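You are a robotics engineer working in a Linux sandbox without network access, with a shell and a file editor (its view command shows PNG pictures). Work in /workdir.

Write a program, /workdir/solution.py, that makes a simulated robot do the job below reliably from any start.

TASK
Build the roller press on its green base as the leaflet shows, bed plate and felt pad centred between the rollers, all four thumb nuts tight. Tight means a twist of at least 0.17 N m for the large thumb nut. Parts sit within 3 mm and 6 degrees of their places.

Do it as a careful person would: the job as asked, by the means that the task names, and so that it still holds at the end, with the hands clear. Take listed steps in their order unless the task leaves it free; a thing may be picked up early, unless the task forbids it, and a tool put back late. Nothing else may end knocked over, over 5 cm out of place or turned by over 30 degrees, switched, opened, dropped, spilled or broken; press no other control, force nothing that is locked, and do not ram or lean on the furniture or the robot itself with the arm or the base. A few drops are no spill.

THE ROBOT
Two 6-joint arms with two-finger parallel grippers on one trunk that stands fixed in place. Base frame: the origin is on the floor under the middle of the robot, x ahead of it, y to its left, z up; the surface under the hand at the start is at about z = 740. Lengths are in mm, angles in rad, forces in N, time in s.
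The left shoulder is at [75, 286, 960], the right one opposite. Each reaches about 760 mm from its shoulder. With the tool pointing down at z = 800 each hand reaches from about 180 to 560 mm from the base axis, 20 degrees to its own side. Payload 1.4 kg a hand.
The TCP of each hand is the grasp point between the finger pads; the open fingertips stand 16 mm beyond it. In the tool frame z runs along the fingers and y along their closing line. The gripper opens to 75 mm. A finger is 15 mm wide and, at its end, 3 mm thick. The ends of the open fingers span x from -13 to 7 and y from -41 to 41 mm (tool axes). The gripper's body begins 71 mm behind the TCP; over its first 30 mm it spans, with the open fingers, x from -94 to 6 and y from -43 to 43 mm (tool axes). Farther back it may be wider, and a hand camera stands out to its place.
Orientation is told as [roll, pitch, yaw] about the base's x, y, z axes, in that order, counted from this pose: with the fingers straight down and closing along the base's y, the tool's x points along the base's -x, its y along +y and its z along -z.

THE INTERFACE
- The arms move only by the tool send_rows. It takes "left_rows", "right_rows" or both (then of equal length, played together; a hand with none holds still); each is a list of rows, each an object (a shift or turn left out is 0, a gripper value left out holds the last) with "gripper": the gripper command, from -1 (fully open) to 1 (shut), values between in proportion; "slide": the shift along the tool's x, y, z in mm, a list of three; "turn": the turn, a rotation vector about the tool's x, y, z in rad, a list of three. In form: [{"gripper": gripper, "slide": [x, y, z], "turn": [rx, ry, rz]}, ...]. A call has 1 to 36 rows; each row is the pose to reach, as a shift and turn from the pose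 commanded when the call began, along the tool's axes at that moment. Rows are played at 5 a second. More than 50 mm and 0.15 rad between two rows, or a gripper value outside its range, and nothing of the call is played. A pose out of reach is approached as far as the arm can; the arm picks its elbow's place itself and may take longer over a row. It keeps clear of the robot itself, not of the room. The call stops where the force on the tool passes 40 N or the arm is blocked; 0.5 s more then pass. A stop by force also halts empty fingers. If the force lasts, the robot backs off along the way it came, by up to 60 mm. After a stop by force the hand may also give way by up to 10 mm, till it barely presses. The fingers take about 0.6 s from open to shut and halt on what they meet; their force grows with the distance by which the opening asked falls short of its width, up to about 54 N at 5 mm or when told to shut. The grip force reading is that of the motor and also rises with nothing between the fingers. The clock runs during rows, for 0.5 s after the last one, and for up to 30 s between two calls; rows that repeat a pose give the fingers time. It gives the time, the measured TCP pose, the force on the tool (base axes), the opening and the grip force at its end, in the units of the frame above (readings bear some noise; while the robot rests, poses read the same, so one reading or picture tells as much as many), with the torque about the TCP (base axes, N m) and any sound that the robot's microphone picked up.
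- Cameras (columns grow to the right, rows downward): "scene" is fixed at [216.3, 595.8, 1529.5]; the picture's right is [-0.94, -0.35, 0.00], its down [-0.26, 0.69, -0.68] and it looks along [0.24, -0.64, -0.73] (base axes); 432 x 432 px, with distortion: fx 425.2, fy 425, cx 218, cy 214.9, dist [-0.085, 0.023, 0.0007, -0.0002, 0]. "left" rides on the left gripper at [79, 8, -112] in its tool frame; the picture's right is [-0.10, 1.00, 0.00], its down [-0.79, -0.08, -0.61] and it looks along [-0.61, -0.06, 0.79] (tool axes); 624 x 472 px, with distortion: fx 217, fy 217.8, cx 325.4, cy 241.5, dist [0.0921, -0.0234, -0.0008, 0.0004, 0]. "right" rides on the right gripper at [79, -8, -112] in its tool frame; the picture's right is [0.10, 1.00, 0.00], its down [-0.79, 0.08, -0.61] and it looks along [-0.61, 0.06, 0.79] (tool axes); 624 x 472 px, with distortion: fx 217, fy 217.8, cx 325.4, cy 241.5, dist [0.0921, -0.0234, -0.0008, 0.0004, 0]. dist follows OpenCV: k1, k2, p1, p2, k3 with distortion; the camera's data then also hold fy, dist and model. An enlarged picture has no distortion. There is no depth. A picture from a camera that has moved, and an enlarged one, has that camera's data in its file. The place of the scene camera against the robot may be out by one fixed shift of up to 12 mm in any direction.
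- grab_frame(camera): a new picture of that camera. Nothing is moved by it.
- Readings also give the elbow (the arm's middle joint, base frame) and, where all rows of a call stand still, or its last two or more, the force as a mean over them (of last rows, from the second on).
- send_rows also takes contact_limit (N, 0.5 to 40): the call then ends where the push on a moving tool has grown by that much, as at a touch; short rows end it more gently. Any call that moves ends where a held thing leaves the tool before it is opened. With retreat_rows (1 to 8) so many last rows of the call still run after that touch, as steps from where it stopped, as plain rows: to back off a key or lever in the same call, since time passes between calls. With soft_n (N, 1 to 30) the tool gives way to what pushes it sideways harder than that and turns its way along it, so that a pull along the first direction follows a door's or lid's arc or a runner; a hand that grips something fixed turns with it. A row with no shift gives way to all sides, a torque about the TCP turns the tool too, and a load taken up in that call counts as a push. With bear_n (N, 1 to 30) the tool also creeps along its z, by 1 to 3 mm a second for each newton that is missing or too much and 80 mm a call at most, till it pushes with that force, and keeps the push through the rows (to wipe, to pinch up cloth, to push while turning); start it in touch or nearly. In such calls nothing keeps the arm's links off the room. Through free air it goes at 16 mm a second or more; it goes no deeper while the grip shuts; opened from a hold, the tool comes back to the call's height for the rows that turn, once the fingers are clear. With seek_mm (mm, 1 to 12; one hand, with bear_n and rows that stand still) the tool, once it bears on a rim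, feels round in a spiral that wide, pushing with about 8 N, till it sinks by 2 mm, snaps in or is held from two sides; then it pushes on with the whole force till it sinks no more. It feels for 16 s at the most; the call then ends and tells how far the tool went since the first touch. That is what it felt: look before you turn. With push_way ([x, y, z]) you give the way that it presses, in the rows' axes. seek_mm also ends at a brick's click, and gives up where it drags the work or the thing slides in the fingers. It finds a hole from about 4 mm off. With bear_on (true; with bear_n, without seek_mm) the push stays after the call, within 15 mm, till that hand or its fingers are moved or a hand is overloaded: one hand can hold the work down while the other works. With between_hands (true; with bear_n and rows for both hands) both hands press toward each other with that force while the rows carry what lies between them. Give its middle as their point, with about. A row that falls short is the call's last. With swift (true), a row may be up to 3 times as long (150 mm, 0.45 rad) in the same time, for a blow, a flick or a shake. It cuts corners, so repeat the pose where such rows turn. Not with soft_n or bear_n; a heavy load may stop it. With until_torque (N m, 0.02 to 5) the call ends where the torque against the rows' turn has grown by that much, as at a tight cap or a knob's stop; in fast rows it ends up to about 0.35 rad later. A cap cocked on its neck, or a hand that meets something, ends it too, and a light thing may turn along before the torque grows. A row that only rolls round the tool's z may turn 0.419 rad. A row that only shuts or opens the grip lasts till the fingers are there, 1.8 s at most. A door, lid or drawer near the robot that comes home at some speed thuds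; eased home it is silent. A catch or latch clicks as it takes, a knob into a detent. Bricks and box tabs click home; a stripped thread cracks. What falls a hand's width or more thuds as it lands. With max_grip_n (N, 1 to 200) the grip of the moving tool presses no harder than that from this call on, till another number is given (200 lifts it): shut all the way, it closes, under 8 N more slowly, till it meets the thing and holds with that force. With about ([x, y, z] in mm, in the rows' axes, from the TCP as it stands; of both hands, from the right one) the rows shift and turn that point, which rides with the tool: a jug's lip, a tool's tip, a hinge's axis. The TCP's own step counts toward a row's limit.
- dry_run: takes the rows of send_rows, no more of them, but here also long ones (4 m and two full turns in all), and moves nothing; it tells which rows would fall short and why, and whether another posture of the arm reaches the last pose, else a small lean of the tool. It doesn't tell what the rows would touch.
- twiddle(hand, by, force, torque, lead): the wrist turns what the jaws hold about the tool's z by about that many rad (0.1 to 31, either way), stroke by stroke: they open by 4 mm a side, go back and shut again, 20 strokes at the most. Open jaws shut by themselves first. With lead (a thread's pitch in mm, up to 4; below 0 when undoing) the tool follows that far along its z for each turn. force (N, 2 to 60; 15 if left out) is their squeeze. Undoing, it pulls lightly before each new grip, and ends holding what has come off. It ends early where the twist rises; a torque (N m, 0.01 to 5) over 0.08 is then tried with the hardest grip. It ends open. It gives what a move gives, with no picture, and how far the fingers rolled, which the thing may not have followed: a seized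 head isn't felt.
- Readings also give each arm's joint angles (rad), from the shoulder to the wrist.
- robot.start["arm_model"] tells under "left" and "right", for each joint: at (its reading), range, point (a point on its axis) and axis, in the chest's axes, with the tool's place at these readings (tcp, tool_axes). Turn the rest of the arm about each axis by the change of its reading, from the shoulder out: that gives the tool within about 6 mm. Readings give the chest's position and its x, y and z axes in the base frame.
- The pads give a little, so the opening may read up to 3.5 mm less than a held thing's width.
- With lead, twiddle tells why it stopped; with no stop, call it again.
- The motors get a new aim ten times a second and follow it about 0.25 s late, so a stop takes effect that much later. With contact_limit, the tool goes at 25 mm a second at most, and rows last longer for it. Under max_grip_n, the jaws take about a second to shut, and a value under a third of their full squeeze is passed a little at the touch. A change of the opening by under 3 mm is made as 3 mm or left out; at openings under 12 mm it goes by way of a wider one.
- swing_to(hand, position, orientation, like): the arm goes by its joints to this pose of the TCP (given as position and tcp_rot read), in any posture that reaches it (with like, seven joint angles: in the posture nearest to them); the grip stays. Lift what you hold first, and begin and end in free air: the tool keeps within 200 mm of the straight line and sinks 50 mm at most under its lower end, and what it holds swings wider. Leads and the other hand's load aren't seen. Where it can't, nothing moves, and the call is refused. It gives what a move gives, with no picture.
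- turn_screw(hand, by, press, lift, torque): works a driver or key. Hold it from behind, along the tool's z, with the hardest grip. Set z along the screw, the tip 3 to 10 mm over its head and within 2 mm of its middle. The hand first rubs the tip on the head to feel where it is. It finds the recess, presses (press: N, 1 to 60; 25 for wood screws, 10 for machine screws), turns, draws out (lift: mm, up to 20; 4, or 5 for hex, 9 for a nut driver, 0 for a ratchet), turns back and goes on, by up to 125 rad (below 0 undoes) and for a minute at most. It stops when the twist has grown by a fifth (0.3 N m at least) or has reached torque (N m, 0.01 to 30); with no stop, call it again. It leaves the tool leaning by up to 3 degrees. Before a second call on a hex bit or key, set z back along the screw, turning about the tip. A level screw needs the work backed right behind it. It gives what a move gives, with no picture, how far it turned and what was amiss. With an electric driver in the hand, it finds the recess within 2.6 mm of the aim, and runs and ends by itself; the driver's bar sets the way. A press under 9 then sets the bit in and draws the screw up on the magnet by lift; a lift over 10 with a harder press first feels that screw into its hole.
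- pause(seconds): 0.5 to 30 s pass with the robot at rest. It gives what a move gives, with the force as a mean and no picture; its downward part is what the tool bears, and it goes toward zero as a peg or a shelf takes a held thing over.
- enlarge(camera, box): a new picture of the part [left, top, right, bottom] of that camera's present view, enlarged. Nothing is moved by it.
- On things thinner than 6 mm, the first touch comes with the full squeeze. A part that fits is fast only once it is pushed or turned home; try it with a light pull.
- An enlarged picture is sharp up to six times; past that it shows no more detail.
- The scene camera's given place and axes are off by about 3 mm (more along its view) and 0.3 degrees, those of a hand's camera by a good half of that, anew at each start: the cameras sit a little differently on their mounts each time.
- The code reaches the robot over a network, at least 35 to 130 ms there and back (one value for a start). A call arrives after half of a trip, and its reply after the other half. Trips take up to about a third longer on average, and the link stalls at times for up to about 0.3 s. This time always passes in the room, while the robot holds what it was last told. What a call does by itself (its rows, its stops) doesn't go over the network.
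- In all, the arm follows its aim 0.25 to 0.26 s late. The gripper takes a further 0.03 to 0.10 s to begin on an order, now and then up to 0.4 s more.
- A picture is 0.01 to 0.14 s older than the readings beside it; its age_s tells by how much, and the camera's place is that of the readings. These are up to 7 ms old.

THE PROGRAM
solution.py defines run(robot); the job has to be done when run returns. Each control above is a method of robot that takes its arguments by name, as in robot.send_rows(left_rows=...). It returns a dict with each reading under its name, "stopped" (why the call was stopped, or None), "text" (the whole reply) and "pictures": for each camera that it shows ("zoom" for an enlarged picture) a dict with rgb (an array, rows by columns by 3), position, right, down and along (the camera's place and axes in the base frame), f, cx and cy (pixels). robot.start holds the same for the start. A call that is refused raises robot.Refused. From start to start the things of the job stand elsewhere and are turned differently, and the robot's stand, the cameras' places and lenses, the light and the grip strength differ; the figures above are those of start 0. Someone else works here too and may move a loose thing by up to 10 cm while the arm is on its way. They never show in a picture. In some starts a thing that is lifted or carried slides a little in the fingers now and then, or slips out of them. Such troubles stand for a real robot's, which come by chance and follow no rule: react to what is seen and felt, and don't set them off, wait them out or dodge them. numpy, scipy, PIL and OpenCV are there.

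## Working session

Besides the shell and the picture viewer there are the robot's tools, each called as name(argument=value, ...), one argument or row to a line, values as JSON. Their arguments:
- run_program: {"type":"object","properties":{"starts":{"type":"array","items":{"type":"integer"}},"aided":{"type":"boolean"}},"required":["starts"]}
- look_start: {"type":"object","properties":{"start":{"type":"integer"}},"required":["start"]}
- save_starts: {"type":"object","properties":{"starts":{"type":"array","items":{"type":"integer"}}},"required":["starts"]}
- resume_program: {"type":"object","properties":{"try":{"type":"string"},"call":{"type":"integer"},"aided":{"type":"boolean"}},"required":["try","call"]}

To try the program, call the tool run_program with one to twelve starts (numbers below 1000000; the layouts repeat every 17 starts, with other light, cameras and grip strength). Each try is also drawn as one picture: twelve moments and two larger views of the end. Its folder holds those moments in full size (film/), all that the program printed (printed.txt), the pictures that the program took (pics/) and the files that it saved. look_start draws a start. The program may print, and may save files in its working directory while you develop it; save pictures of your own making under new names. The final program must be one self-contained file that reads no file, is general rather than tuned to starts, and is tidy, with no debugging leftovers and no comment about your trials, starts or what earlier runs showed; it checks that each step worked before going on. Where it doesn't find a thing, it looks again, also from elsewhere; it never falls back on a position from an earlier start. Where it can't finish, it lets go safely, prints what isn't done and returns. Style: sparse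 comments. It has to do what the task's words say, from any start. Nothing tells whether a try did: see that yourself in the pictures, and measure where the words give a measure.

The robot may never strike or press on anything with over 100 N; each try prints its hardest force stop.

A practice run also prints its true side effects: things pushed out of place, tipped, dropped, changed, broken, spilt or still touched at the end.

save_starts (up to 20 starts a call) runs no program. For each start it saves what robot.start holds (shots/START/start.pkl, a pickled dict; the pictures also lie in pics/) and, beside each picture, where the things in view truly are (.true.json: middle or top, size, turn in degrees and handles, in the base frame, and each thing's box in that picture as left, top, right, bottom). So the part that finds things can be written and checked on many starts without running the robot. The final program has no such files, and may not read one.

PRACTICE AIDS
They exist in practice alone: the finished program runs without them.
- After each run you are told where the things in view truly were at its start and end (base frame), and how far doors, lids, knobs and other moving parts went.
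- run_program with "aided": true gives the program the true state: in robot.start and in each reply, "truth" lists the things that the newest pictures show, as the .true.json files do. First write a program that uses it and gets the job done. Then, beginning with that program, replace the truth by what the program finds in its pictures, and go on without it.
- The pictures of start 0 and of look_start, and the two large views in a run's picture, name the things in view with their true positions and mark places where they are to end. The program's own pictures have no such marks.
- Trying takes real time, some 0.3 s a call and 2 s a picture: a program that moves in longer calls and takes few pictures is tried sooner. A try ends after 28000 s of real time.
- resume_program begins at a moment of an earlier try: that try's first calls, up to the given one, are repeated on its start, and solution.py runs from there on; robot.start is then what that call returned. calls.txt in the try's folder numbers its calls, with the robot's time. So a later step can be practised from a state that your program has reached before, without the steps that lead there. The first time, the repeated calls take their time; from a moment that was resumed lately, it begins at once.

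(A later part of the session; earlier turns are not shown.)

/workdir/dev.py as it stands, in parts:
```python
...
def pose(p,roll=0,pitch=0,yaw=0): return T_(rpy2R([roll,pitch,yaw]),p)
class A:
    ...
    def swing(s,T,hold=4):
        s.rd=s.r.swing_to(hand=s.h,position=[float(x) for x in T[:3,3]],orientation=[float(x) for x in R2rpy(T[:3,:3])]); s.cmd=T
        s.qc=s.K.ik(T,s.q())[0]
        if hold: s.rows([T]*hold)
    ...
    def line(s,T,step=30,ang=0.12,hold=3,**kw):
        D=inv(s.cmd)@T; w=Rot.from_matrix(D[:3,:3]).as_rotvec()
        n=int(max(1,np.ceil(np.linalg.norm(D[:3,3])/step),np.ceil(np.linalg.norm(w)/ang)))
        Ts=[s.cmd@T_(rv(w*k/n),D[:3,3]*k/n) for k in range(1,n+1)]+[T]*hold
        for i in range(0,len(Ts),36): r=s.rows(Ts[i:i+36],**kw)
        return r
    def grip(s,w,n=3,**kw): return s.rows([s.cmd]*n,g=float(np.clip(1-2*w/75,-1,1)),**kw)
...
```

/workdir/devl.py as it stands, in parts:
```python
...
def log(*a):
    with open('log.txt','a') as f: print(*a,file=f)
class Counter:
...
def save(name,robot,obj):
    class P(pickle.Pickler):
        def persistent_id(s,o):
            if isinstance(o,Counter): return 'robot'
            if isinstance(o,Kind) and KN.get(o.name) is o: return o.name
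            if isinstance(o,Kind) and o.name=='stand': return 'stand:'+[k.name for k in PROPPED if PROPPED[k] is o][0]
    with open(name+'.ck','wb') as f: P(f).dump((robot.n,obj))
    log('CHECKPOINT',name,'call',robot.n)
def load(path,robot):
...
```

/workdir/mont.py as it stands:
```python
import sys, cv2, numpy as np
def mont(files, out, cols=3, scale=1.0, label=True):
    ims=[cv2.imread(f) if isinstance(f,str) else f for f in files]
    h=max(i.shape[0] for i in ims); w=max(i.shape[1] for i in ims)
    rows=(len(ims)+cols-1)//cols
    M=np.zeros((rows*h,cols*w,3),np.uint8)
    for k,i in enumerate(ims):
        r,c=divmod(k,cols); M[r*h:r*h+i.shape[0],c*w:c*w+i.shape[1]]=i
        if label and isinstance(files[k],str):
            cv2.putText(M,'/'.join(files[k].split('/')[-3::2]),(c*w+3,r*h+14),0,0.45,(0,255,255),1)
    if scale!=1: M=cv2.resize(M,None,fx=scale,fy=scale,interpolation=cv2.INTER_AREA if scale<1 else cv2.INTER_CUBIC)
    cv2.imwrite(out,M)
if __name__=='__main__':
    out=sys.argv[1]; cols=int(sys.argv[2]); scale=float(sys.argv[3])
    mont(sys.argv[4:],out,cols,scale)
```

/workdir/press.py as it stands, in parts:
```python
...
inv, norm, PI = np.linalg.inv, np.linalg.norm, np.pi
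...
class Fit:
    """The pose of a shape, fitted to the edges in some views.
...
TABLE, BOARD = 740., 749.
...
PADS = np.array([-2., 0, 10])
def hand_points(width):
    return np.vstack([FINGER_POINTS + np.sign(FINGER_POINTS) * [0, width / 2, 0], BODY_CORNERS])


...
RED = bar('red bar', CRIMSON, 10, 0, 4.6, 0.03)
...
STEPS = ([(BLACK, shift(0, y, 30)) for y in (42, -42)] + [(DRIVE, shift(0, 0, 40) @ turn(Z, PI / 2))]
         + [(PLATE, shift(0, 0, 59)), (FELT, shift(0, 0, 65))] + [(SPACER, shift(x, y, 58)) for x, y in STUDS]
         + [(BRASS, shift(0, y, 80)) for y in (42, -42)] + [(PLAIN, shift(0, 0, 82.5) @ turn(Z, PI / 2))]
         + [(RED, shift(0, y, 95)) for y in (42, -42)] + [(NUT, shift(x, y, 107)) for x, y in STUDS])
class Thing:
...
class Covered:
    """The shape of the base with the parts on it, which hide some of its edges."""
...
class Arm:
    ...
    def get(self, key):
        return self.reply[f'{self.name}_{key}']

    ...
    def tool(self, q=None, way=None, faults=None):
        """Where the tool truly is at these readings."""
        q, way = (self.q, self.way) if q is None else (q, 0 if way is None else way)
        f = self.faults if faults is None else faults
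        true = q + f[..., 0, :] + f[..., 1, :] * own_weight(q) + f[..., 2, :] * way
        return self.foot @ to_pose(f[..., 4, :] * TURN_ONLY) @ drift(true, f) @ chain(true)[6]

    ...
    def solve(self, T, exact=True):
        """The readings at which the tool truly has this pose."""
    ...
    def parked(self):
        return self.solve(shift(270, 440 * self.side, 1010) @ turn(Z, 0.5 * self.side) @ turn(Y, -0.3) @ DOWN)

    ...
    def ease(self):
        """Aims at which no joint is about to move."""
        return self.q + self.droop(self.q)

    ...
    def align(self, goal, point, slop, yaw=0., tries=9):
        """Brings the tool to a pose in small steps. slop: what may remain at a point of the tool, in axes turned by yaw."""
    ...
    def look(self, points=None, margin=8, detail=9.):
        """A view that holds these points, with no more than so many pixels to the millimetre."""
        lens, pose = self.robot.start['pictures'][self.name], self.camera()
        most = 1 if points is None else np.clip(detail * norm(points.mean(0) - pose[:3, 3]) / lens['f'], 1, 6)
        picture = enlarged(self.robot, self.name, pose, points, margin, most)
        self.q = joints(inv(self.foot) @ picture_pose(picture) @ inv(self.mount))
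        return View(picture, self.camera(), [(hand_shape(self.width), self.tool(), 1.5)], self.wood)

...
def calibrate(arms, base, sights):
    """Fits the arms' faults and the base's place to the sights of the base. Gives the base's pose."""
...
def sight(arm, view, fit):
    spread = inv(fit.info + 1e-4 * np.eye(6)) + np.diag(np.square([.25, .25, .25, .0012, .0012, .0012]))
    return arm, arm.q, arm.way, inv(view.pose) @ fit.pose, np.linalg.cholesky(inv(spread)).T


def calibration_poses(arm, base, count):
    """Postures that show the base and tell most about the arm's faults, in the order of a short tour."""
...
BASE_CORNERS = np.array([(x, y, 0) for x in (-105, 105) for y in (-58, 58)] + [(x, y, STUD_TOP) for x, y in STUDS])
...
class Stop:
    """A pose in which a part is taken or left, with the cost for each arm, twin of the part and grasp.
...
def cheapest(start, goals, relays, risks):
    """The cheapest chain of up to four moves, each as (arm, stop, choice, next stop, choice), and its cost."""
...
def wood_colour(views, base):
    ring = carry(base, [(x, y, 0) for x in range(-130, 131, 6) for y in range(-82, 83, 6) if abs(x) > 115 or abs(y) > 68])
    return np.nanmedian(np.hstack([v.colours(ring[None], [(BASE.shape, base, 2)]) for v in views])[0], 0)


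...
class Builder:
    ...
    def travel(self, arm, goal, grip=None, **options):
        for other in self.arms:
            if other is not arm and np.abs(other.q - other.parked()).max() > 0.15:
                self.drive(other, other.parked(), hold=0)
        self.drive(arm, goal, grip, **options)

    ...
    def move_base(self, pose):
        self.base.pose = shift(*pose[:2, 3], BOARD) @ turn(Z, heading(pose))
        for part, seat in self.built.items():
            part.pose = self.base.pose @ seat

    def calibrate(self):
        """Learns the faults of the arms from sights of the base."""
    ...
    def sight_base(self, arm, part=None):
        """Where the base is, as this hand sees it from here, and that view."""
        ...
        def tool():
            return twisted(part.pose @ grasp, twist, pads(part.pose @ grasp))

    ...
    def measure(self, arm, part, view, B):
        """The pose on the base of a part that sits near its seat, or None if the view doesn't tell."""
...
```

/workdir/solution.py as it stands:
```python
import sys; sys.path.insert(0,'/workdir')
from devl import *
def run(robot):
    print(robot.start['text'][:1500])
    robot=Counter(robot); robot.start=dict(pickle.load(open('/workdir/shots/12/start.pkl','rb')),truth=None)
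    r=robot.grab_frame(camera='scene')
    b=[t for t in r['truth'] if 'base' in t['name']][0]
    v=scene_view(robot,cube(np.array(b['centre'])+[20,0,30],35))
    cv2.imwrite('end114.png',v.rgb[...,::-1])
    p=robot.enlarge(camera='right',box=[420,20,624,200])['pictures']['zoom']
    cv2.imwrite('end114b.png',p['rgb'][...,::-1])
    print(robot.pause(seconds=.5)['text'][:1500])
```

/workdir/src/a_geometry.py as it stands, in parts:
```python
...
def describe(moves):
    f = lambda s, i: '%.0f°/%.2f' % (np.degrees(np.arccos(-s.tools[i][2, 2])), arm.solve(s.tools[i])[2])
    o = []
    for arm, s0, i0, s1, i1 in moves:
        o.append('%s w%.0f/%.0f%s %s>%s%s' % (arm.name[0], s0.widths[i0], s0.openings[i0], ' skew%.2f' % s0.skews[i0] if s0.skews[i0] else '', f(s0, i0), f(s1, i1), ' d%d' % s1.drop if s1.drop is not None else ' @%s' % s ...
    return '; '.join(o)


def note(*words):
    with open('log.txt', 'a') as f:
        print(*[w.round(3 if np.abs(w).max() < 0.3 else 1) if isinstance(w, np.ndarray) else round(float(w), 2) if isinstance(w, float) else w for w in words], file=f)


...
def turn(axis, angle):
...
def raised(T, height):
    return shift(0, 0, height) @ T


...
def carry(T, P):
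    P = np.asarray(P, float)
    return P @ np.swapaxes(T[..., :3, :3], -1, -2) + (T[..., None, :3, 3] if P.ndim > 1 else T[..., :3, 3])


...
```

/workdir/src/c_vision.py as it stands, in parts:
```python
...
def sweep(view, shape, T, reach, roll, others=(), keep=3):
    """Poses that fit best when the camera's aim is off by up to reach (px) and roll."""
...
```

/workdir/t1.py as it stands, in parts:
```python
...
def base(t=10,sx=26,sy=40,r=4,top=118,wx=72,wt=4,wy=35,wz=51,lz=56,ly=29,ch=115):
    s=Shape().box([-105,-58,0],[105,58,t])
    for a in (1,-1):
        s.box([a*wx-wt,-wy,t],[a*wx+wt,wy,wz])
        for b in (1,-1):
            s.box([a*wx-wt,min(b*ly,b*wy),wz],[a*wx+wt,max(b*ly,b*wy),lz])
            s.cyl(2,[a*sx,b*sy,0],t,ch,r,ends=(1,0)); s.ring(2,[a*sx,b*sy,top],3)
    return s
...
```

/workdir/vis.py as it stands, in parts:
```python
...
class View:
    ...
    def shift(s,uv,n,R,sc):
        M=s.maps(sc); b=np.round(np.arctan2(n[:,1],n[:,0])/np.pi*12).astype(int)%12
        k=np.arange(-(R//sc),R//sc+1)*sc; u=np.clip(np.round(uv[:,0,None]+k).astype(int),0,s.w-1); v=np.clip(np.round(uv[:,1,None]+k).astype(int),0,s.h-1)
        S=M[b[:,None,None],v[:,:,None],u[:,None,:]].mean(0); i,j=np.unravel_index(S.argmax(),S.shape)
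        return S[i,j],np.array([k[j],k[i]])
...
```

```bash
cd /workdir; python mont.py tmp/m.png 2 1.3 runs/048_start114/end114.png runs/048_start114/end114b.png; ls runs/047_start114/pics | head
```

```text
1166_scene.json
1166_scene.png
```

View /workdir/tmp/m.png

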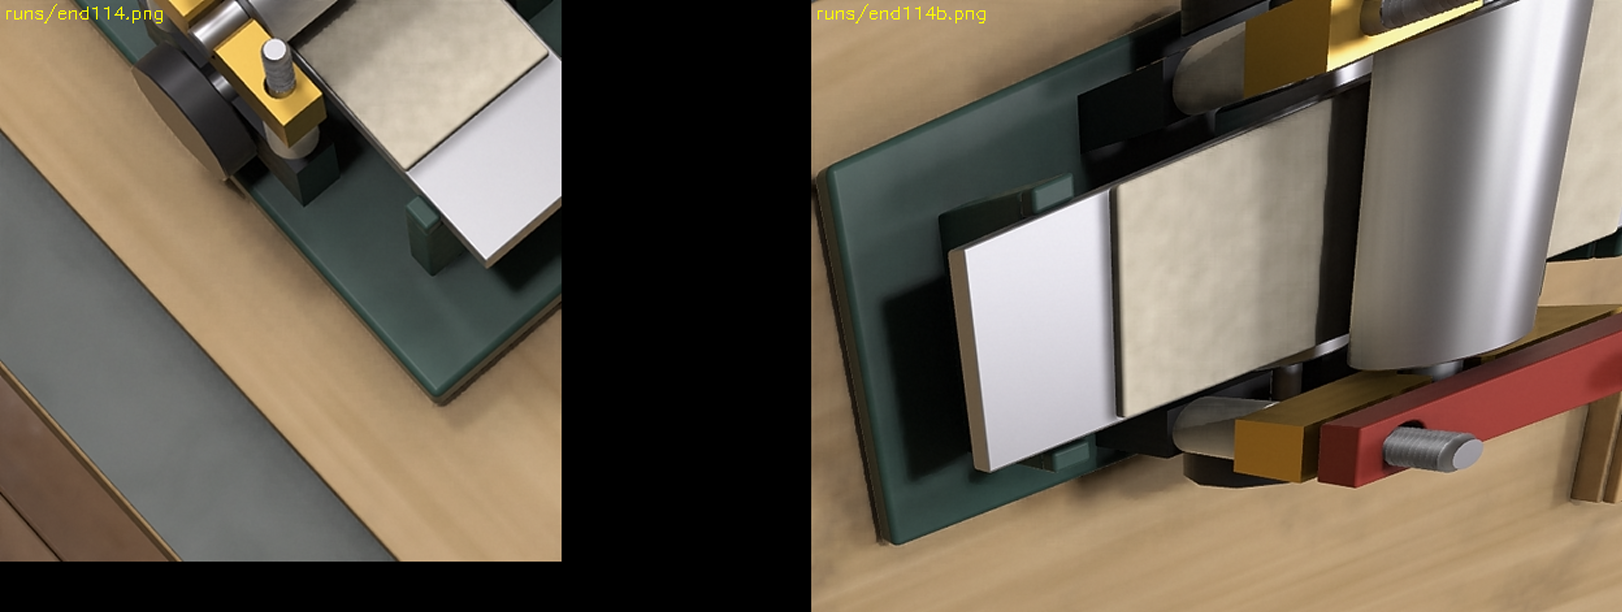

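```bash
cd /workdir && python - <<'EOF'
import cv2,glob,numpy as np
fs=sorted(glob.glob('runs/047_start114/film/*.png'))
ims=[cv2.resize(cv2.imread(fs[i])[60:380,60:380],None,fx=2,fy=2,interpolation=cv2.INTER_CUBIC) for i in (3,6,7,8)]
cv2.imwrite('tmp/m.png',np.vstack([np.hstack(ims[:2]),np.hstack(ims[2:])]))
EOF
awk '$2>130 && $2<1400' runs/047_start114/calls.txt | awk '{d=$2-p; p=$2; printf "%s%s ", (d>4? sprintf("[%d@%d+%d]",$1,$2,d):""),substr($4,1,2)=="se"?"r":substr($4,1,2)=="en"?"E":"S"}' | tr -d ' ' | fold -w 200
```

```text
[62@132+132]E[63@143+11]EE[65@155+8]rEE[68@168+13]E[69@178+9]E[70@183+5]EErEE[75@202+13]EEEEEEErEE[85@224+8]E[86@233+8]rrEE[90@247+9]EE[92@253+4]EEEErEErErEE[104@274+4]rEE[107@282+7]EE[109@292+7]rErEr
ErEE[118@312+9]r[119@317+5]rEE[122@325+7]rEE[125@333+7]rEE[128@340+5]rEE[131@347+7]rErErEE[138@359+6]rEE[141@365+4]ErEE[145@376+6]rEE[148@390+13]rErrrrE[155@403+5]rErrrrrrrErrrrErErrrrErrrrrrrSrEE[188
@461+9]rErrrrE[195@473+4]rErrrrrrrErrrrrS[211@501+4]rErrrr[217@514+5]rrrrr[222@526+4]rrE[225@536+6]rErrrrE[232@551+7]rrEErrrrrrrrr[245@573+7]r[246@580+7]rrrrrrE[253@600+9]rErrrrE[260@616+9]rErrrrrr[26
8@632+5]r[269@638+6]rErrrrrrE[278@654+5]rrEErrrrrrrrrrrrrrrE[298@687+8]rrErrrrrrErrEErrrrrrrrrrrrrrrrrrE[331@741+7]r[332@745+4]rErrrrrrrE[342@762+4]rrEErrrrrrrrrrrr[358@789+8]r[359@796+6]rrEErrrrrrrrr
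rr[374@822+7]r[375@829+7]rrEErrrrrrrrrrrrr[392@858+7]r[393@866+7]rrEErrrrrrrrrr[407@892+7]r[408@899+7]rrEErrrrrrr[419@921+7]r[420@928+6]rrEErrrrrrrrrr[434@954+7]r[435@961+7]rrEErrrrrrrr[447@984+7]r[44
8@991+7]rrrSrrrrrrr[459@1018+9]rErrrSrEE[468@1035+5]rErErErEE[477@1051+5]rEE[480@1056+4]rEE[483@1065+8]rS[485@1071+4]rErErErE[493@1086+5]rrEE[497@1105+14]r[498@1110+5]rErrrrrrrrE[509@1128+5]rrEErrrrrr
rrrrrrrrrE[529@1158+4]rE[531@1171+13]r[532@1176+4]rErrrrrE[540@1191+4]rrEErrrrrrrE[552@1211+5]rrE[555@1220+6]rErrrrrrrrrrrrrrrrrrrrE[578@1284+33]rrErrrrE[586@1300+4]rrEErrrrrrrrr[599@1319+5]rr[601@132
7+5]rrrEErrrrr[611@1342+5]rrEErrr[618@1353+5]rrEErrrr[626@1364+5]rrEErrrr[634@1376+5]rrEErr[640@1386+5]rr[642@1394+5]rrr
```

View /workdir/tmp/m.png

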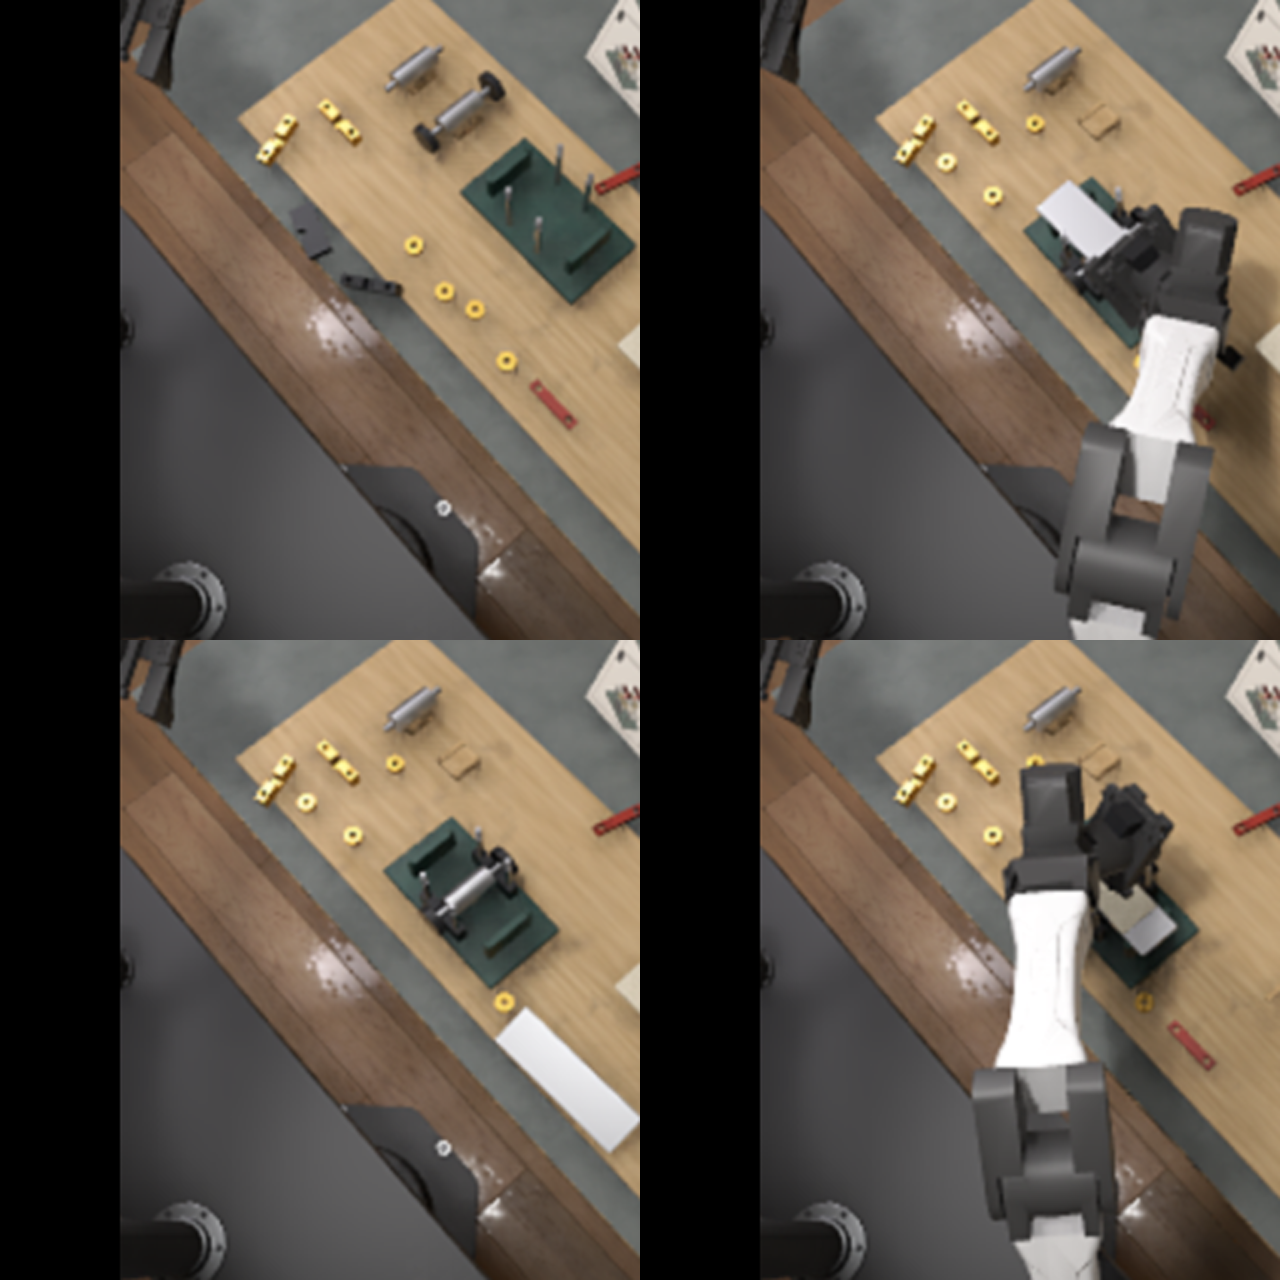

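save_starts(
  starts=[114],
)

```text
shots/114: start.pkl, pics/000_scene.true.json, pics/000_right.true.json, pics/000_left.true.json
```

```bash
cd /workdir && cp -r src tmp/src_ctx12a && cat res.py && cat > x3.py <<'EOF'
import sys; sys.path.insert(0,'/workdir')
from devl import *
@guarded
def run(robot):
    now=robot.start
    robot=Counter(robot,1095); robot.start=dict(pickle.load(open('/workdir/shots/114/start.pkl','rb')),truth=None)
    b=Builder(robot)
    for a in b.arms: a.note(now); a.aim=a.q
    b.bench.clutter=90
    b.base.pose=shift(445,115,BOARD)@turn(Z,np.radians(89))
    flip = turn(Z, PI * (b.base.pose[X, Y] < 0))
    for kind,seat in STEPS[:13]:
        t=Thing(kind,b.base.pose@flip@seat); b.built[t]=flip@seat; b.bench.things.append(t)
    a=b.arms[1]; a.swing(a.ease()); a.line(raised(a.tool(),60))
    for a in b.arms: a.swing(a.parked())
    shape=Covered(b.base,b.built); sights=[]
    for arm in b.arms:
        seen=0
        for q in calibration_poses(arm,b.base.pose,14):
            b.travel(arm,q,hold=3)
            view = arm.look(carry(b.base.pose, BASE_CORNERS), margin=40 if seen < 2 else 12)
            reach, roll, keep = ((0.22, 0.2, 6), (0.15, 0.2, 6), (0.15, 0.04, 3), (0.07, 0.04, 3))[min(seen, 3)]
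            fit = max((Fit([view], shape, T) for T in sweep(view, shape, b.base.pose, reach * view.f, roll, keep=keep)),key=lambda f: f.score, default=None)
            log('calib',arm.name,fit and fit.score)
            if fit and fit.score>.55:
                sights.append(sight(arm,view,fit)); b.base.pose,m=calibrate(b.arms,b.base.pose,sights); seen+=1
            if seen==8: break
        v=arm.look(); arm.wood=wood_colour([v],b.base.pose)
    b.move_base(b.base.pose); log(m,b.base.pose[:3,3])
    b.bench.clutter=0; b.bench.board=shift(520,60,BOARD); b.bench.half=np.array([165.,390])
    save('c',robot,b)
EOF
cp x3.py solution.py
```

```text
import sys; sys.path.insert(0,'/workdir')
from devl import *
@guarded
def run(robot):
    robot=Counter(robot); b=load('/workdir/runs/CK',robot)
    b.build(); log('DONE',b.arms[0].reply['clock'])
```

resume_program(
  try="046_start114",
  call=1095,
  aided=true,
)

```text
start 114: the program ran to its end; ended at 2698 s after 41 calls; force stops 0; side effects: none; picture: runs/050_start114/film.png
truly, at the start (base frame, mm): green press base middle [555.0, 90.0, 808.0], turned -90.0 degrees; black saddle middle [331.0, 172.0, 761.0], turned -56.0 degrees; brass saddle middle [369.0, 416.0, 759.0], turned -161.0 degrees; red bar middle [395.0, -90.0, 754.0], turned -90.0 degrees; black saddle middle [322.0, 289.0, 747.0], turned -107.0 degrees; brass saddle middle [447.0, 380.0, 759.0], turned -90.0 degrees; red bar middle [665.0, 67.0, 754.0], turned 165.0 degrees; drive roller middle [570.0, 276.0, 773.0], turned -90.0 degrees; press bed plate middle [620.0, -175.0, 761.0], turned -90.0 degrees; hard felt pad middle [528.0, -150.0, 759.0], turned -90.0 degrees; plain steel roller middle [570.0, 369.0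, 773.0], turned -90.0 degrees; white spacer middle [570.0, -265.0, 761.0], turned 22.0 degrees; white spacer middle [464.0, -199.0, 761.0], turned -30.0 degrees; white spacer middle [408.0, -283.0, 761.0], turned 148.0 degrees; white spacer middle [526.0, -243.0, 761.0], turned -127.0 degrees; large thumb nut middle [405.0, 177.0, 756.0], turned -90.0 degrees
truly, at the end (base frame, mm): green press base middle [445.0, 115.0, 808.0], turned -91.0 degrees; black saddle middle [487.0, 114.0, 779.0], turned 88.0 degrees; brass saddle middle [402.0, 116.0, 829.0], turned 89.0 degrees; red bar middle [393.0, -89.0, 754.0], turned -90.0 degrees; black saddle middle [403.0, 116.0, 779.0], turned -91.0 degrees; brass saddle middle [487.0, 114.0, 829.0], turned -91.0 degrees; red bar middle [486.0, 114.0, 848.0], turned 89.0 degrees; drive roller middle [445.0, 116.0, 789.0], turned -91.0 degrees; press bed plate middle [444.0, 114.0, 808.0], turned -91.0 degrees; hard felt pad middle [443.0, 113.0, 814.0], turned -92.0 degrees; plain steel roller middle [443.0, 116.0, 831.0], turned -91.0 degrees; white spacer middle [403.0, 142.0, 807.0], turned -84.0 degrees; white spacer middle [487.0, 139.0, 807.0], turned 134.0 degrees; white spacer middle [402.0, 90.0, 807.0], turned 7.0 degrees; white spacer middle [486.0, 87.0, 807.0], turned 153.0 degrees; large thumb nut middle [392.0, 284.0, 756.0], turned 134.0 degrees
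```

```bash
cd /workdir; cat runs/049_start114/log.txt | cut -c1-150
```

```text
cat: runs/049_start114/log.txt: No such file or directory
```

```bash
cd /workdir && cat runs/050_start114/log.txt | cut -c1-150; ls runs/050_start114/pics | head -40 | tr '\n' ' '; echo; echo; grep -hE "^STEP deliver|WIGGLED again|seated|measure" runs/044_*/log.txt runs/045*/log.txt | awk '/^STEP/{k=$3" "$4} /WIGGLED/{print k,$0}' | cut -c1-100 | head -40
```

```text
  swing right False [ 0.4  0.4  1.7  1.9 -0.   0.4]
  swing left False [  4.8 -12.2  21.9 -21.1   0.5  23. ]
  swing right False [  4.1   8.9 -11.5  33.8  -4.8  35.4]
calib left 0.4427516698041207
calib left 0.7625809777062416
calib left 0.8272382214228533
calib left 0.7246607598869557
calib left 0.7341557590999729
calib left 0.6140062506089988
calib left 0.8134636540946529
calib left 0.8270609927742636
calib left 0.7762305110270209
calib right 0.8206524944104785
calib right 0.8314047702203637
calib right 0.859194531725196
calib right 0.6761601901025861
calib right 0.7371113990550267
calib right 0.7362980309076547
calib right 0.7920321636154449
calib right 0.8104490005736529
[1.893 2.995 2.451 1.731 3.801 2.08  3.114 1.53  1.468 1.895 1.781 1.692 2.654 1.83  1.644 2.382] [447.016 112.135 749.   ]
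CHECKPOINT c call 1136
USED 9 s 290 MB
1172_zoom.json 1172_zoom.png 1174_zoom.json 1174_zoom.png 1176_zoom.json 1176_zoom.png 1178_zoom.json 1178_zoom.png 1180_zoom.json 1180_zoom.png 1182_zoom.json 1182_zoom.png 1184_zoom.json 1184_zoom.png 1186_zoom.json 1186_zoom.png 1188_zoom.json 1188_zoom.png 1189_zoom.json 1189_zoom.png 1192_zoom.json 1192_zoom.png 1194_zoom.json 1194_zoom.png 1196_zoom.json 1196_zoom.png 1198_zoom.json 1198_zoom.png 1200_zoom.json 1200_zoom.png 1202_zoom.json 1202_zoom.png 1204_zoom.json 1204_zoom.png 1206_zoom.json 1206_zoom.png 1207_zoom.json 1207_zoom.png 

white spacer    WIGGLED again 31.4 32.63 [1.4 0.6]
white spacer    WIGGLED again 31.4 29.59 [0.7 0.3]
white spacer    WIGGLED again 19.4 46.78 [-0.8  1.6]
brass saddle    WIGGLED again 7.4 4.54 [-0.8  0.5]
black saddle    WIGGLED again 63.4 79.44 [ 0.2 -0.3]
black saddle    WIGGLED again 63.4 62.43 [ 0.3 -0.6]
white spacer    WIGGLED again 51.4 51.22 [2.1 2.3]
white spacer    WIGGLED again 19.4 19.23 [2.1 3.6]
white spacer    WIGGLED again 0 0.81 [2.5 3.6]
black saddle    WIGGLED again 51.4 77.25 [ 1.1 -5.1]
white spacer    WIGGLED again 19.4 30.33 [-0.7  0.2]
white spacer    WIGGLED again 51.4 57.72 [ 7.3 -2.9]
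white spacer    WIGGLED again 51.4 56.61 [ 6.  -1.9]
white spacer    WIGGLED again 19.4 24.29 [ 7.  -2.1]
white spacer    WIGGLED again 3 6.79 [ 7.2 -2. ]
white spacer    WIGGLED again 31.4 48.75 [-0.1  0.9]
white spacer    WIGGLED again 19.4 46.97 [-2.1  2.2]
white spacer    WIGGLED again 19.4 47.2 [ 1.5 -1. ]
white spacer    WIGGLED again 31.4 48.07 [-0.2  1. ]
white spacer    WIGGLED again 51.4 59.17 [-5.6  6.5]
brass saddle    WIGGLED again 7.4 1.24 [ 0.7 -0.4]
black saddle    WIGGLED again 63.4 57.61 [-1.   0.8]
white spacer    WIGGLED again 19.4 24.47 [-0.9  0.3]
white spacer    WIGGLED again 0 5.52 [0.2 0.5]
white spacer    WIGGLED again 31.4 47.97 [ 2.2 -0.3]
white spacer    WIGGLED again 31.4 48.79 [2.  1.4]
black saddle    WIGGLED again 51.4 52.72 [ 0.5 -0.1]
brass saddle    WIGGLED again 7.4 3.29 [-0.9  0.6]
black saddle    WIGGLED again 63.4 77.67 [ 2.6 -0.5]
white spacer    WIGGLED again 31.4 46.86 [1.  1.2]
white spacer    WIGGLED again 31.4 31.76 [-0.9  0.8]
white spacer    WIGGLED again 31.4 47.29 [1.  0.2]
brass saddle    WIGGLED again 7.4 3.55 [ 0.4 -0.8]
black saddle    WIGGLED again 63.4 57.9 [ 0.4 -1.1]
white spacer    WIGGLED again 19.4 23.0 [-0.3  0.8]
white spacer    WIGGLED again 19.4 46.74 [-0.3 -1.5]
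black saddle    WIGGLED again 51.4 50.39 [-0.1 -0.3]
white spacer    WIGGLED again 31.4 35.02 [ 0.5 -0.9]
black saddle    WIGGLED again 51.4 49.11 [-1.4  1.5]
white spacer    WIGGLED again 51.4 59.97 [ 8.9 -2.4]
```

```bash
cd /workdir && grep -hE "^STEP|plan|seated|measure|TRUTH rel" runs/04[245]_*/log.txt | awk '/^STEP/{k=$3" "$4} k=="red bar"&&!/^STEP/{print}' | sed -E 's/ +/ /g; s/\[ /[/g' | cut -c1-110 | head -120
```

```text
 plan 10.21 [569.5 -83.2 753.6] r w14/38 20°/1.14>20°/0.94 d3
 seated -0.99 [-0.8 -2.9] [4. -17. -4. 9. 10. 13.]
 TRUTH released [0. 42. 95.] 180.0 0
 measure 0.83 72.34 [0.4 0.2 -0.1] [0. 0.008 0.007]
 plan 5.72 [375.1 -146.1 752.9] r w14/38 10°/2.02>10°/1.13 d10
 seated 4.89 [1.3 -0.5] [3. -18. 27. -27. 18. 12.]
 TRUTH released [0. -41. 95.] 180.0 0
 TRUTH released [0. 42. 95.] 180.0 0
 measure 0.88 113.88 [0.3 -0.2 0.3] [-0.001 0.002 0.004]
 plan 8.85 [385. -128. 752.7] r w14/38 1°/1.87>0°/1.79 @[355. -120. 754.]; l w14/38 10°/1.18>10°/1.32 d3
 plan 7.8 [389. -126.5 753.7] l w14/38 20°/1.17>20°/1.22 d3
 seated 0.26 [0.8 1. ] [-5. -28. 21. -20. -10. -12.]
 TRUTH released [0.2 43. 95. ] 0.0 0
 measure 0.89 95.99 [0.2 0.4 0.2] [-0.011 -0.004 0.002]
 plan 1000000.0 [596.2 16.6 752.8] 
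 plan 4.6 [354.2 -118.7 754. ] l w14/38 20°/1.01>20°/1.87 d6
 seated 0.89 [-0.4 -0.1] [-4. 19. 14. -17. -13. 7.]
 TRUTH released [-0.3 -41. 95. ] 180.0 0
 TRUTH released [0.2 43. 95. ] 0.0 0
 measure 0.89 116.2 [-0.7 -0.7 1.6] [0.006 0.009 -0.001]
 plan 7.3 [398.2 -89.3 754. ] l w14/38 0°/0.94>0°/1.29 d10
 seated -4.16 [0.02 0.121] [4. -36. 21. -18. 14. -9.]
 TRUTH released [0.7 42. 95. ] 179.0 0
 measure 0.83 132.0 [-0. 0.5 0.3] [0.004 -0. -0.005]
 plan 1000000.0 [702.3 -36.1 743.9] 
 plan 1000000.0 [723.9 -55.3 745.3] 
 plan 1000000.0 [742.3 -74.8 744.3] 
 plan 1000000.0 [762. -104.9 744.5] 
 plan 1000000.0 [756.4 -41.2 744.5] 
 plan 1000000.0 [756.4 -41.2 744.5] 
 plan 1000000.0 [756.4 -41.2 744.5] 
 plan 1000000.0 [756.4 -41.2 744.5] 
 plan 9.22 [347.7 -145. 752.8] r w14/38 1°/2.11>0°/1.69 @[355. -90. 754.]; l w14/38 10°/1.33>10°/1.48 d3
 seated 1.01 [-0.4 -0. ] [-1. 27. 7. -5. -1. -1.]
 TRUTH released [1.2 -41.6 95. ] 0.0 0
 measure 0.92 122.73 [-0.8 0.8 0.1] [0. 0.006 -0.003]
 plan 1000000.0 [627.7 66.4 744.5] 
 plan 1000000.0 [627.7 66.4 744.5] 
 plan 1000000.0 [627.7 66.4 744.5] 
 plan 1000000.0 [627.7 66.4 744.5] 
 plan 1000000.0 [627.7 66.4 744.5] 
 plan 1000000.0 [627.7 66.4 744.5] 
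 plan 1000000.0 [627.7 66.4 744.5] 
 plan 1000000.0 [627.7 66.4 744.5] 
 plan 4.5 [283.5 -68.3 753. ] l w14/38 1°/1.30>0°/1.18 d10
 seated -3.1 [-0.2 -1. ] [-4. -25. 2. -0. -17. -9.]
 TRUTH released [0.7 42. 95. ] 0.0 0
 measure 0.86 135.83 [0.3 0.2 1.1] [0.023 0.004 -0.002]
 plan 1000000.0 [572. -6.7 744.4] 
 plan 6.23 [295. -162.9 754. ] r w14/38 10°/2.34>10°/1.01 d10
 seated -4.94 [-0.2 1.1] [2. -23. 6. -1. 14. 11.]
 TRUTH released [0.7 42. 95. ] 0.0 0
 TRUTH released [0.3 -42. 99. ] 0.0 1
 measure 0.69 108.13 [0.9 0.7 1.7] [-0.013 -0.008 0.003]
 plan 8.88 [397.2 -185.3 753.9] r w14/38 30°/2.06>30°/1.04 d3
 seated 0.71 [2.1 0.2] [-3. -25. 19. -16. -13. -1.]
 TRUTH released [0. 42. 99.] 0.0 0
 measure 0.87 0.75 99.64 [2.3 0.5 2.4] [0.032 0.004 0.007]
 measure 0.87 0.82 111.24 [0.7 0.1 2.7] [0.005 -0.003 0.01 ]
 plan 6.61 [467.7 -163.2 754.2] r w14/38 20°/1.56>20°/1.10 d3
 seated 0.85 [-0.1 0.5] [0. -30. 30. -30. 2. -12.]
 TRUTH released [0. 42. 99.] 0.0 0
 TRUTH released [-0. -42. 95.] 180.0 0
 measure 0.76 0.69 133.46 [-0.299 0.102 0.007] [-0.025 -0.01 -0.011]
 plan 6.6 [385.7 -78. 753. ] l w14/38 10°/1.04>10°/1.14 d10
 seated -0.74 [-2.1 -1.9] [6. 19. 5. -3. 7. 15.]
 TRUTH released [0.3 42. 102. ] 0.0 8
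 measure 0.83 0.6 101.86 [-2.7 0.4 -1.9] [-0.004 0.023 -0. ]
 measure 0.68 0.49 118.37 [0.3 1. -0.3] [-0.027 0.003 -0.003]
 plan 14.29 [650.4 88.7 753. ] l w14/38 40°/0.62>40°/1.94 d3
 plan 14.99 [651.6 90.4 752.9] l w14/38 39°/0.71>40°/1.95 d6
 plan 7.58 [396.2 -109. 754. ] l w14/38 20°/1.17>20°/1.76 d10
 seated -2.36 [0.7 -1. ] [5. -24. 10. -9. 14. -10.]
 TRUTH released [0.3 42. 101. ] 0.0 8
 TRUTH released [0.7 -42. 95. ] 180.0 0
 measure 0.76 0.68 83.67 [0.6 -0.3 -0.2] [-0.014 0.009 0.002]
 plan 7.25 [398.8 -104.4 754. ] l w14/38 10°/0.87>10°/1.38 d3
 seated -0.45 [0.232 0.015] [2. -26. 18. -18. 10. 6.]
 TRUTH released [0.7 41. 99. ] 180.0 1
 measure 0.77 0.58 119.47 [0.7 0.8 0.1] [0.004 0.007 0.01 ]
 plan 1000000.0 [702.5 -38.4 744. ] 
 plan 1000000.0 [693.5 -169.3 744.7] 
 plan 7.96 [399.6 -143.9 754. ] r w14/38 20°/2.16>20°/1.13 d3
 seated -1.71 [-0. -0.4] [2. -30. 30. -29. 7. 5.]
 TRUTH released [0.3 -42. 95. ] 179.0 0
 TRUTH released [0.7 41. 99. ] 180.0 1
 measure 0.89 0.87 81.03 [0.11 -0.093 -0.271] [0.002 0.006 -0.009]
 plan 9.16 [347.4 -145. 752.8] r w14/38 1°/2.11>0°/1.32 @[400. -45. 754.]; l w14/38 20°/1.25>20°/1.56 d3
 seated 0.41 [-0. 0.6] [3. 19. 15. -16. 13. -2.]
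 TRUTH released [-0.8 -41.3 99. ] -180.0 0
 measure 0.89 0.81 117.92 [0.6 0.9 -2. ] [-0.008 -0.003 0.003]
 plan 1000000.0 [626.6 64.1 749.5] 
 plan 8.32 [518.2 -11.9 754.5] r w14/38 40°/1.53>40°/1.22 d6
 seated -1.53 [0.2 0.9] [4. -20. 2. -2. 21. 8.]
 TRUTH released [-0.8 -41.3 99. ] -180.0 0
 TRUTH released [-0.1 42.4 99. ] -1.0 0
 measure 0.93 0.85 84.58 [1.7 0.3 2.9] [-0.001 -0.004 -0.013]
 measure 0.86 0.66 135.72 [-0.5 0.2 0.9] [-0.007 0. -0.011]
 plan 7.82 [381.4 -153.9 757.5] l w14/38 25°/1.16>20°/1.26 d10
 seated -4.67 [0.096 -0.282] [3. -33. 17. -11. -2. -0.]
 TRUTH released [0. 42. 95.] -1.0 0
 measure 0.7 0.66 118.36 [0.7 0.5 -0.8] [-0.003 0.002 0.003]
 plan 5.73 [493.3 -101.4 754. ] r w14/38 10°/1.23>10°/1.10 d10
 seated -5.66 [1.1 -0.1] [3. -31. 5. 3. 21. -3.]
 TRUTH released [0. 42. 95.] -1.0 0
 TRUTH released [-1. -42. 95.] -1.0 0
 measure 0.8 0.76 88.91 [0.138 -0.131 0.191] [-0.001 0.003 -0.017]
 plan 9.05 [400.6 -131. 753.9] r w14/38 30°/2.00>30°/1.02 d3
 seated 1.83 [0.178 0.031] [2. -22. 20. -20. -16. 11.]
 TRUTH released [0. 42. 95.] 0.0 0
 measure 0.88 0.77 95.75 [0.3 -0.3 -0.1] [0.006 0.003 -0.001]
 plan 6.65 [466.8 -153.5 752.8] r w14/38 10°/1.51>10°/0.97 d10
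 seated -1.38 [0.9 -1.1] [-1. -35. 31. -20. 10. 14.]
 TRUTH released [0. 42. 95.] 0.0 0
 TRUTH released [-0. -43. 95.] 0.0 0
 measure 0.85 0.83 81.21 [0.5 0.7 -0.4] [0.001 0.004 -0.003]
 plan 5.5 [290.7 -119.8 753.5] l w14/38 11°/1.25>10°/1.21 d10
 seated 0.44 [-0.3 0.7] [-2. -24. 9. -5. 12. 9.]
 TRUTH released [0.5 42.7 95. ] 0.0 0
 measure 0.83 0.69 103.0 [-0.2 0.5 -0.2] [-0. 0.006 0.013]
```

```bash
cd /workdir && for d in runs/044_* runs/045_*; do echo "$d hang: $(grep -E "^STEP|TRUTH rel" $d/log.txt | awk '/^STEP/{k=$3" "$4} k=="red bar"&&!/^STEP/{print}' | grep -cE " (99|10[0-9])\.") $(grep FINAL $d/log.txt | sed 's/np.float64//g' | cut -c1-130)"; done; cat > x3.py <<'EOF'
import sys; sys.path.insert(0,'/workdir')
from devl import *
@guarded
def run(robot):
    now=robot.start
    robot=Counter(robot); b=load('/workdir/runs/050_start114/c.ck',robot); robot.start=dict(pickle.load(open('/workdir/shots/114/start.pkl','rb')),truth=None)
    for a in b.arms: a.aim=None; a.note(now); a.aim=a.q; a.unsure=True
    part=list(b.built)[-1]; log(part.pose[:3,3])
    arm=b.arms[0]
    st=Stop(b.arms,b.bench,part,raised(part.pose,10),np.linspace(0,40,5))
    cost,moves=cheapest(st,[st],[],RED.risks); log(cost,describe(moves))
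    arm,_,ch=moves[0][:3]; G=inv(b.base.pose)@st.tools[ch]
    b.travel(arm,arm.solve(raised(b.base.pose@G,35)),30)
    B,view=b.sight_base(arm); log(b.measure(arm,part,view,B))
    arm.grip(0); T=B@G
    T=raised(T,BOARD+104-carry(T,hand_points(0))[:,Z].min())
    arm.line(raised(T,5),step=12); arm.align(raised(T,4),PADS,[1,1,1,.05,.05,.05],tries=4)
    for h in (1,-1,-3,-5,-8):
        arm.line(raised(T,h),step=12); robot.grab_frame(camera=arm.name)
        log(h,(arm.tool()-T)[:3,3],arm.get('wrist_force'),[(t['centre'],t['tilt']) for t in robot.truth if t['name']=='red bar'])
    arm.line(raised(T,40))
EOF
cp x3.py solution.py
```

```text
runs/044_start0 hang: 2 FINAL 15 [((1.1), 'plain ste', [0.0, -1.0, -0.5], 9), ((1.0), 'brass sad', [0.2, 1.0, 0.0], 0), ((0.9), 'white spa', [0.7, 0.6, 0.
runs/044_start11 hang: 0 FINAL 15 [((325.4), 'white spa', [322.0, 10.0, -46.0], 0), ((317.8), 'brass sad', [-296.0, -92.0, -70.0], 0), ((317.4), 'white spa
runs/044_start12 hang: 2 FINAL 15 [((259.5), 'large thu', [-239.1, -14.6, -100.0], 0), ((6.0), 'red bar', [0.3, 0.0, 6.0], 8), ((2.2), 'hard felt', [2.0, 1
runs/044_start14 hang: 2 FINAL 15 [((1.4), 'hard felt', [1.0, -1.0, 0.0], 0), ((1.2), 'red bar', [0.8, 1.0, 0.0], 0), ((1.2), 'black sad', [-0.8, -1.0, 0.0
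runs/044_start15 hang: 3 FINAL 15 [((2.3), 'plain ste', [-0.7, 2.1, -0.5], 9), ((1.1), 'red bar', [-1.0, -0.6, 0.0], 0), ((1.0), 'press bed', [0.1, 1.0, 0.
runs/044_start16 hang: 0 FINAL 15 [((1.5), 'plain ste', [-1.0, -1.0, -0.5], 9), ((1.4), 'white spa', [1.0, 1.0, 0.0], 0), ((1.0), 'white spa', [0.0, 1.0, 0
runs/044_start2 hang: 0 FINAL 15 [((2.1), 'plain ste', [0.0, -2.0, -0.5], 9), ((1.4), 'press bed', [1.0, -1.0, 0.0], 0), ((1.4), 'hard felt', [1.0, -1.0, 
runs/044_start4 hang: 0 FINAL 16 [((2.2), 'drive rol', [0.4, -2.2, 0.0], 27), ((1.5), 'red bar', [1.5, 0.4, 0.0], 0), ((1.5), 'plain ste', [0.7, -1.2, -0.
runs/044_start7 hang: 0 FINAL 15 [((1.1), 'plain ste', [0.0, 1.0, -0.5], 9), ((1.0), 'white spa', [1.0, 0.0, 0.0], 0), ((1.0), 'white spa', [1.0, 0.0, 0.0
runs/044_start8 hang: 1 FINAL 16 [((2.0), 'drive rol', [0.0, -2.0, 0.0], 27), ((1.4), 'press bed', [-1.0, -1.0, 0.0], 0), ((1.4), 'hard felt', [1.0, -1.0,
runs/044_start9 hang: 0 FINAL 16 [((2.0), 'drive rol', [0.0, -2.0, 0.0], 9), ((1.4), 'press bed', [1.0, -1.0, 0.0], 0), ((1.4), 'hard felt', [1.0, -1.0, 0
runs/045_start11 hang: 0 FINAL 16 [((2.0), 'hard felt', [2.0, 0.0, 0.0], 0), ((1.4), 'white spa', [-1.0, 1.0, 0.0], 0), ((1.0), 'white spa', [0.0, 1.0, 0.0
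```

resume_program(
  try="046_start114",
  call=1095,
  aided=true,
)

```text
start 114: the program ran to its end; ended at 2631 s after 22 calls; force stops 0; side effects: none; picture: runs/051_start114/film.png
truly, at the start (base frame, mm): green press base middle [555.0, 90.0, 808.0], turned -90.0 degrees; black saddle middle [331.0, 172.0, 761.0], turned -56.0 degrees; brass saddle middle [369.0, 416.0, 759.0], turned -161.0 degrees; red bar middle [395.0, -90.0, 754.0], turned -90.0 degrees; black saddle middle [322.0, 289.0, 747.0], turned -107.0 degrees; brass saddle middle [447.0, 380.0, 759.0], turned -90.0 degrees; red bar middle [665.0, 67.0, 754.0], turned 165.0 degrees; drive roller middle [570.0, 276.0, 773.0], turned -90.0 degrees; press bed plate middle [620.0, -175.0, 761.0], turned -90.0 degrees; hard felt pad middle [528.0, -150.0, 759.0], turned -90.0 degrees; plain steel roller middle [570.0, 369.0, 773.0], turned -90.0 degrees; white spacer middle [570.0, -265.0, 761.0], turned 22.0 degrees; white spacer middle [464.0, -199.0, 761.0], turned -30.0 degrees; white spacer middle [408.0, -283.0, 761.0], turned 148.0 degrees; white spacer middle [526.0, -243.0, 761.0], turned -127.0 degrees; large thumb nut middle [405.0, 177.0, 756.0], turned -90.0 degrees
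truly, at the end (base frame, mm): green press base middle [445.0, 115.0, 808.0], turned -91.0 degrees; black saddle middle [487.0, 114.0, 779.0], turned 88.0 degrees; brass saddle middle [402.0, 116.0, 829.0], turned 89.0 degrees; red bar middle [393.0, -89.0, 754.0], turned -90.0 degrees; black saddle middle [403.0, 116.0, 779.0], turned -91.0 degrees; brass saddle middle [487.0, 114.0, 829.0], turned -91.0 degrees; red bar middle [486.0, 114.0, 848.0], turned 89.0 degrees; drive roller middle [445.0, 116.0, 789.0], turned -91.0 degrees; press bed plate middle [444.0, 114.0, 808.0], turned -91.0 degrees; hard felt pad middle [443.0, 113.0, 814.0], turned -92.0 degrees; plain steel roller middle [443.0, 116.0, 831.0], turned -91.0 degrees; white spacer middle [403.0, 142.0, 807.0], turned -84.0 degrees; white spacer middle [402.0, 90.0, 807.0], turned 7.0 degrees; white spacer middle [486.0, 87.0, 807.0], turned 153.0 degrees; large thumb nut middle [392.0, 284.0, 756.0], turned 134.0 degrees; large thumb nut middle [377.0, 363.0, 756.0], turned 121.0 degrees
```

```bash
cd /workdir; ./lg 051 4 | cut -c1-170
```

```text
== /workdir/runs/051_start114
[489.004 111.163 844]
0.8658349390125669 l w14/38 20°/1.55>20°/1.55 @[489 111 854]
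  swing right False [0.4 0.4 1.7 1.9 -0 0.4]
  swing left False [-2 -0.2 2.2 1.6 -2.7 -1.8]
   base 0.73 [0.4 -0.9 -0.2] [0 -0.003 -0]
   measure 0.81 0.77 116.53 [-0.9 -0.7 1.6] [0.003 0.006 -0.005]
[[-1 -0.005 -0.006 0.895]
 [0.005 -1 0.003 -41.336]
 [-0.006 0.003 1 96.624]
 [0 0 0 1]]
1 [0.7 -3.631 6.53] [-2.4, 0.0, 4.1] [([393.0, -89.0, 754.0], 0), ([486.0, 114.0, 848.0], 1)]
-1 [1.007 -2.465 5.864] [-2.0, 0.4, 4.9] [([393.0, -89.0, 754.0], 0), ([486.0, 114.0, 848.0], 1)]
-3 [0.906 -2.916 5.857] [-1.6, 0.8, 6.8] [([393.0, -89.0, 754.0], 0), ([486.0, 114.0, 848.0], 1)]
-5 [1.778 -2.584 5.718] [-0.7, 1.7, 7.7] [([393.0, -89.0, 754.0], 0), ([486.0, 114.0, 848.0], 1)]
-8 [0.832 -3.207 5.362] [-0.9, 0.6, 8.2] [([393.0, -89.0, 754.0], 0), ([486.0, 114.0, 848.0], 1)]
USED 3 s 290 MB
```

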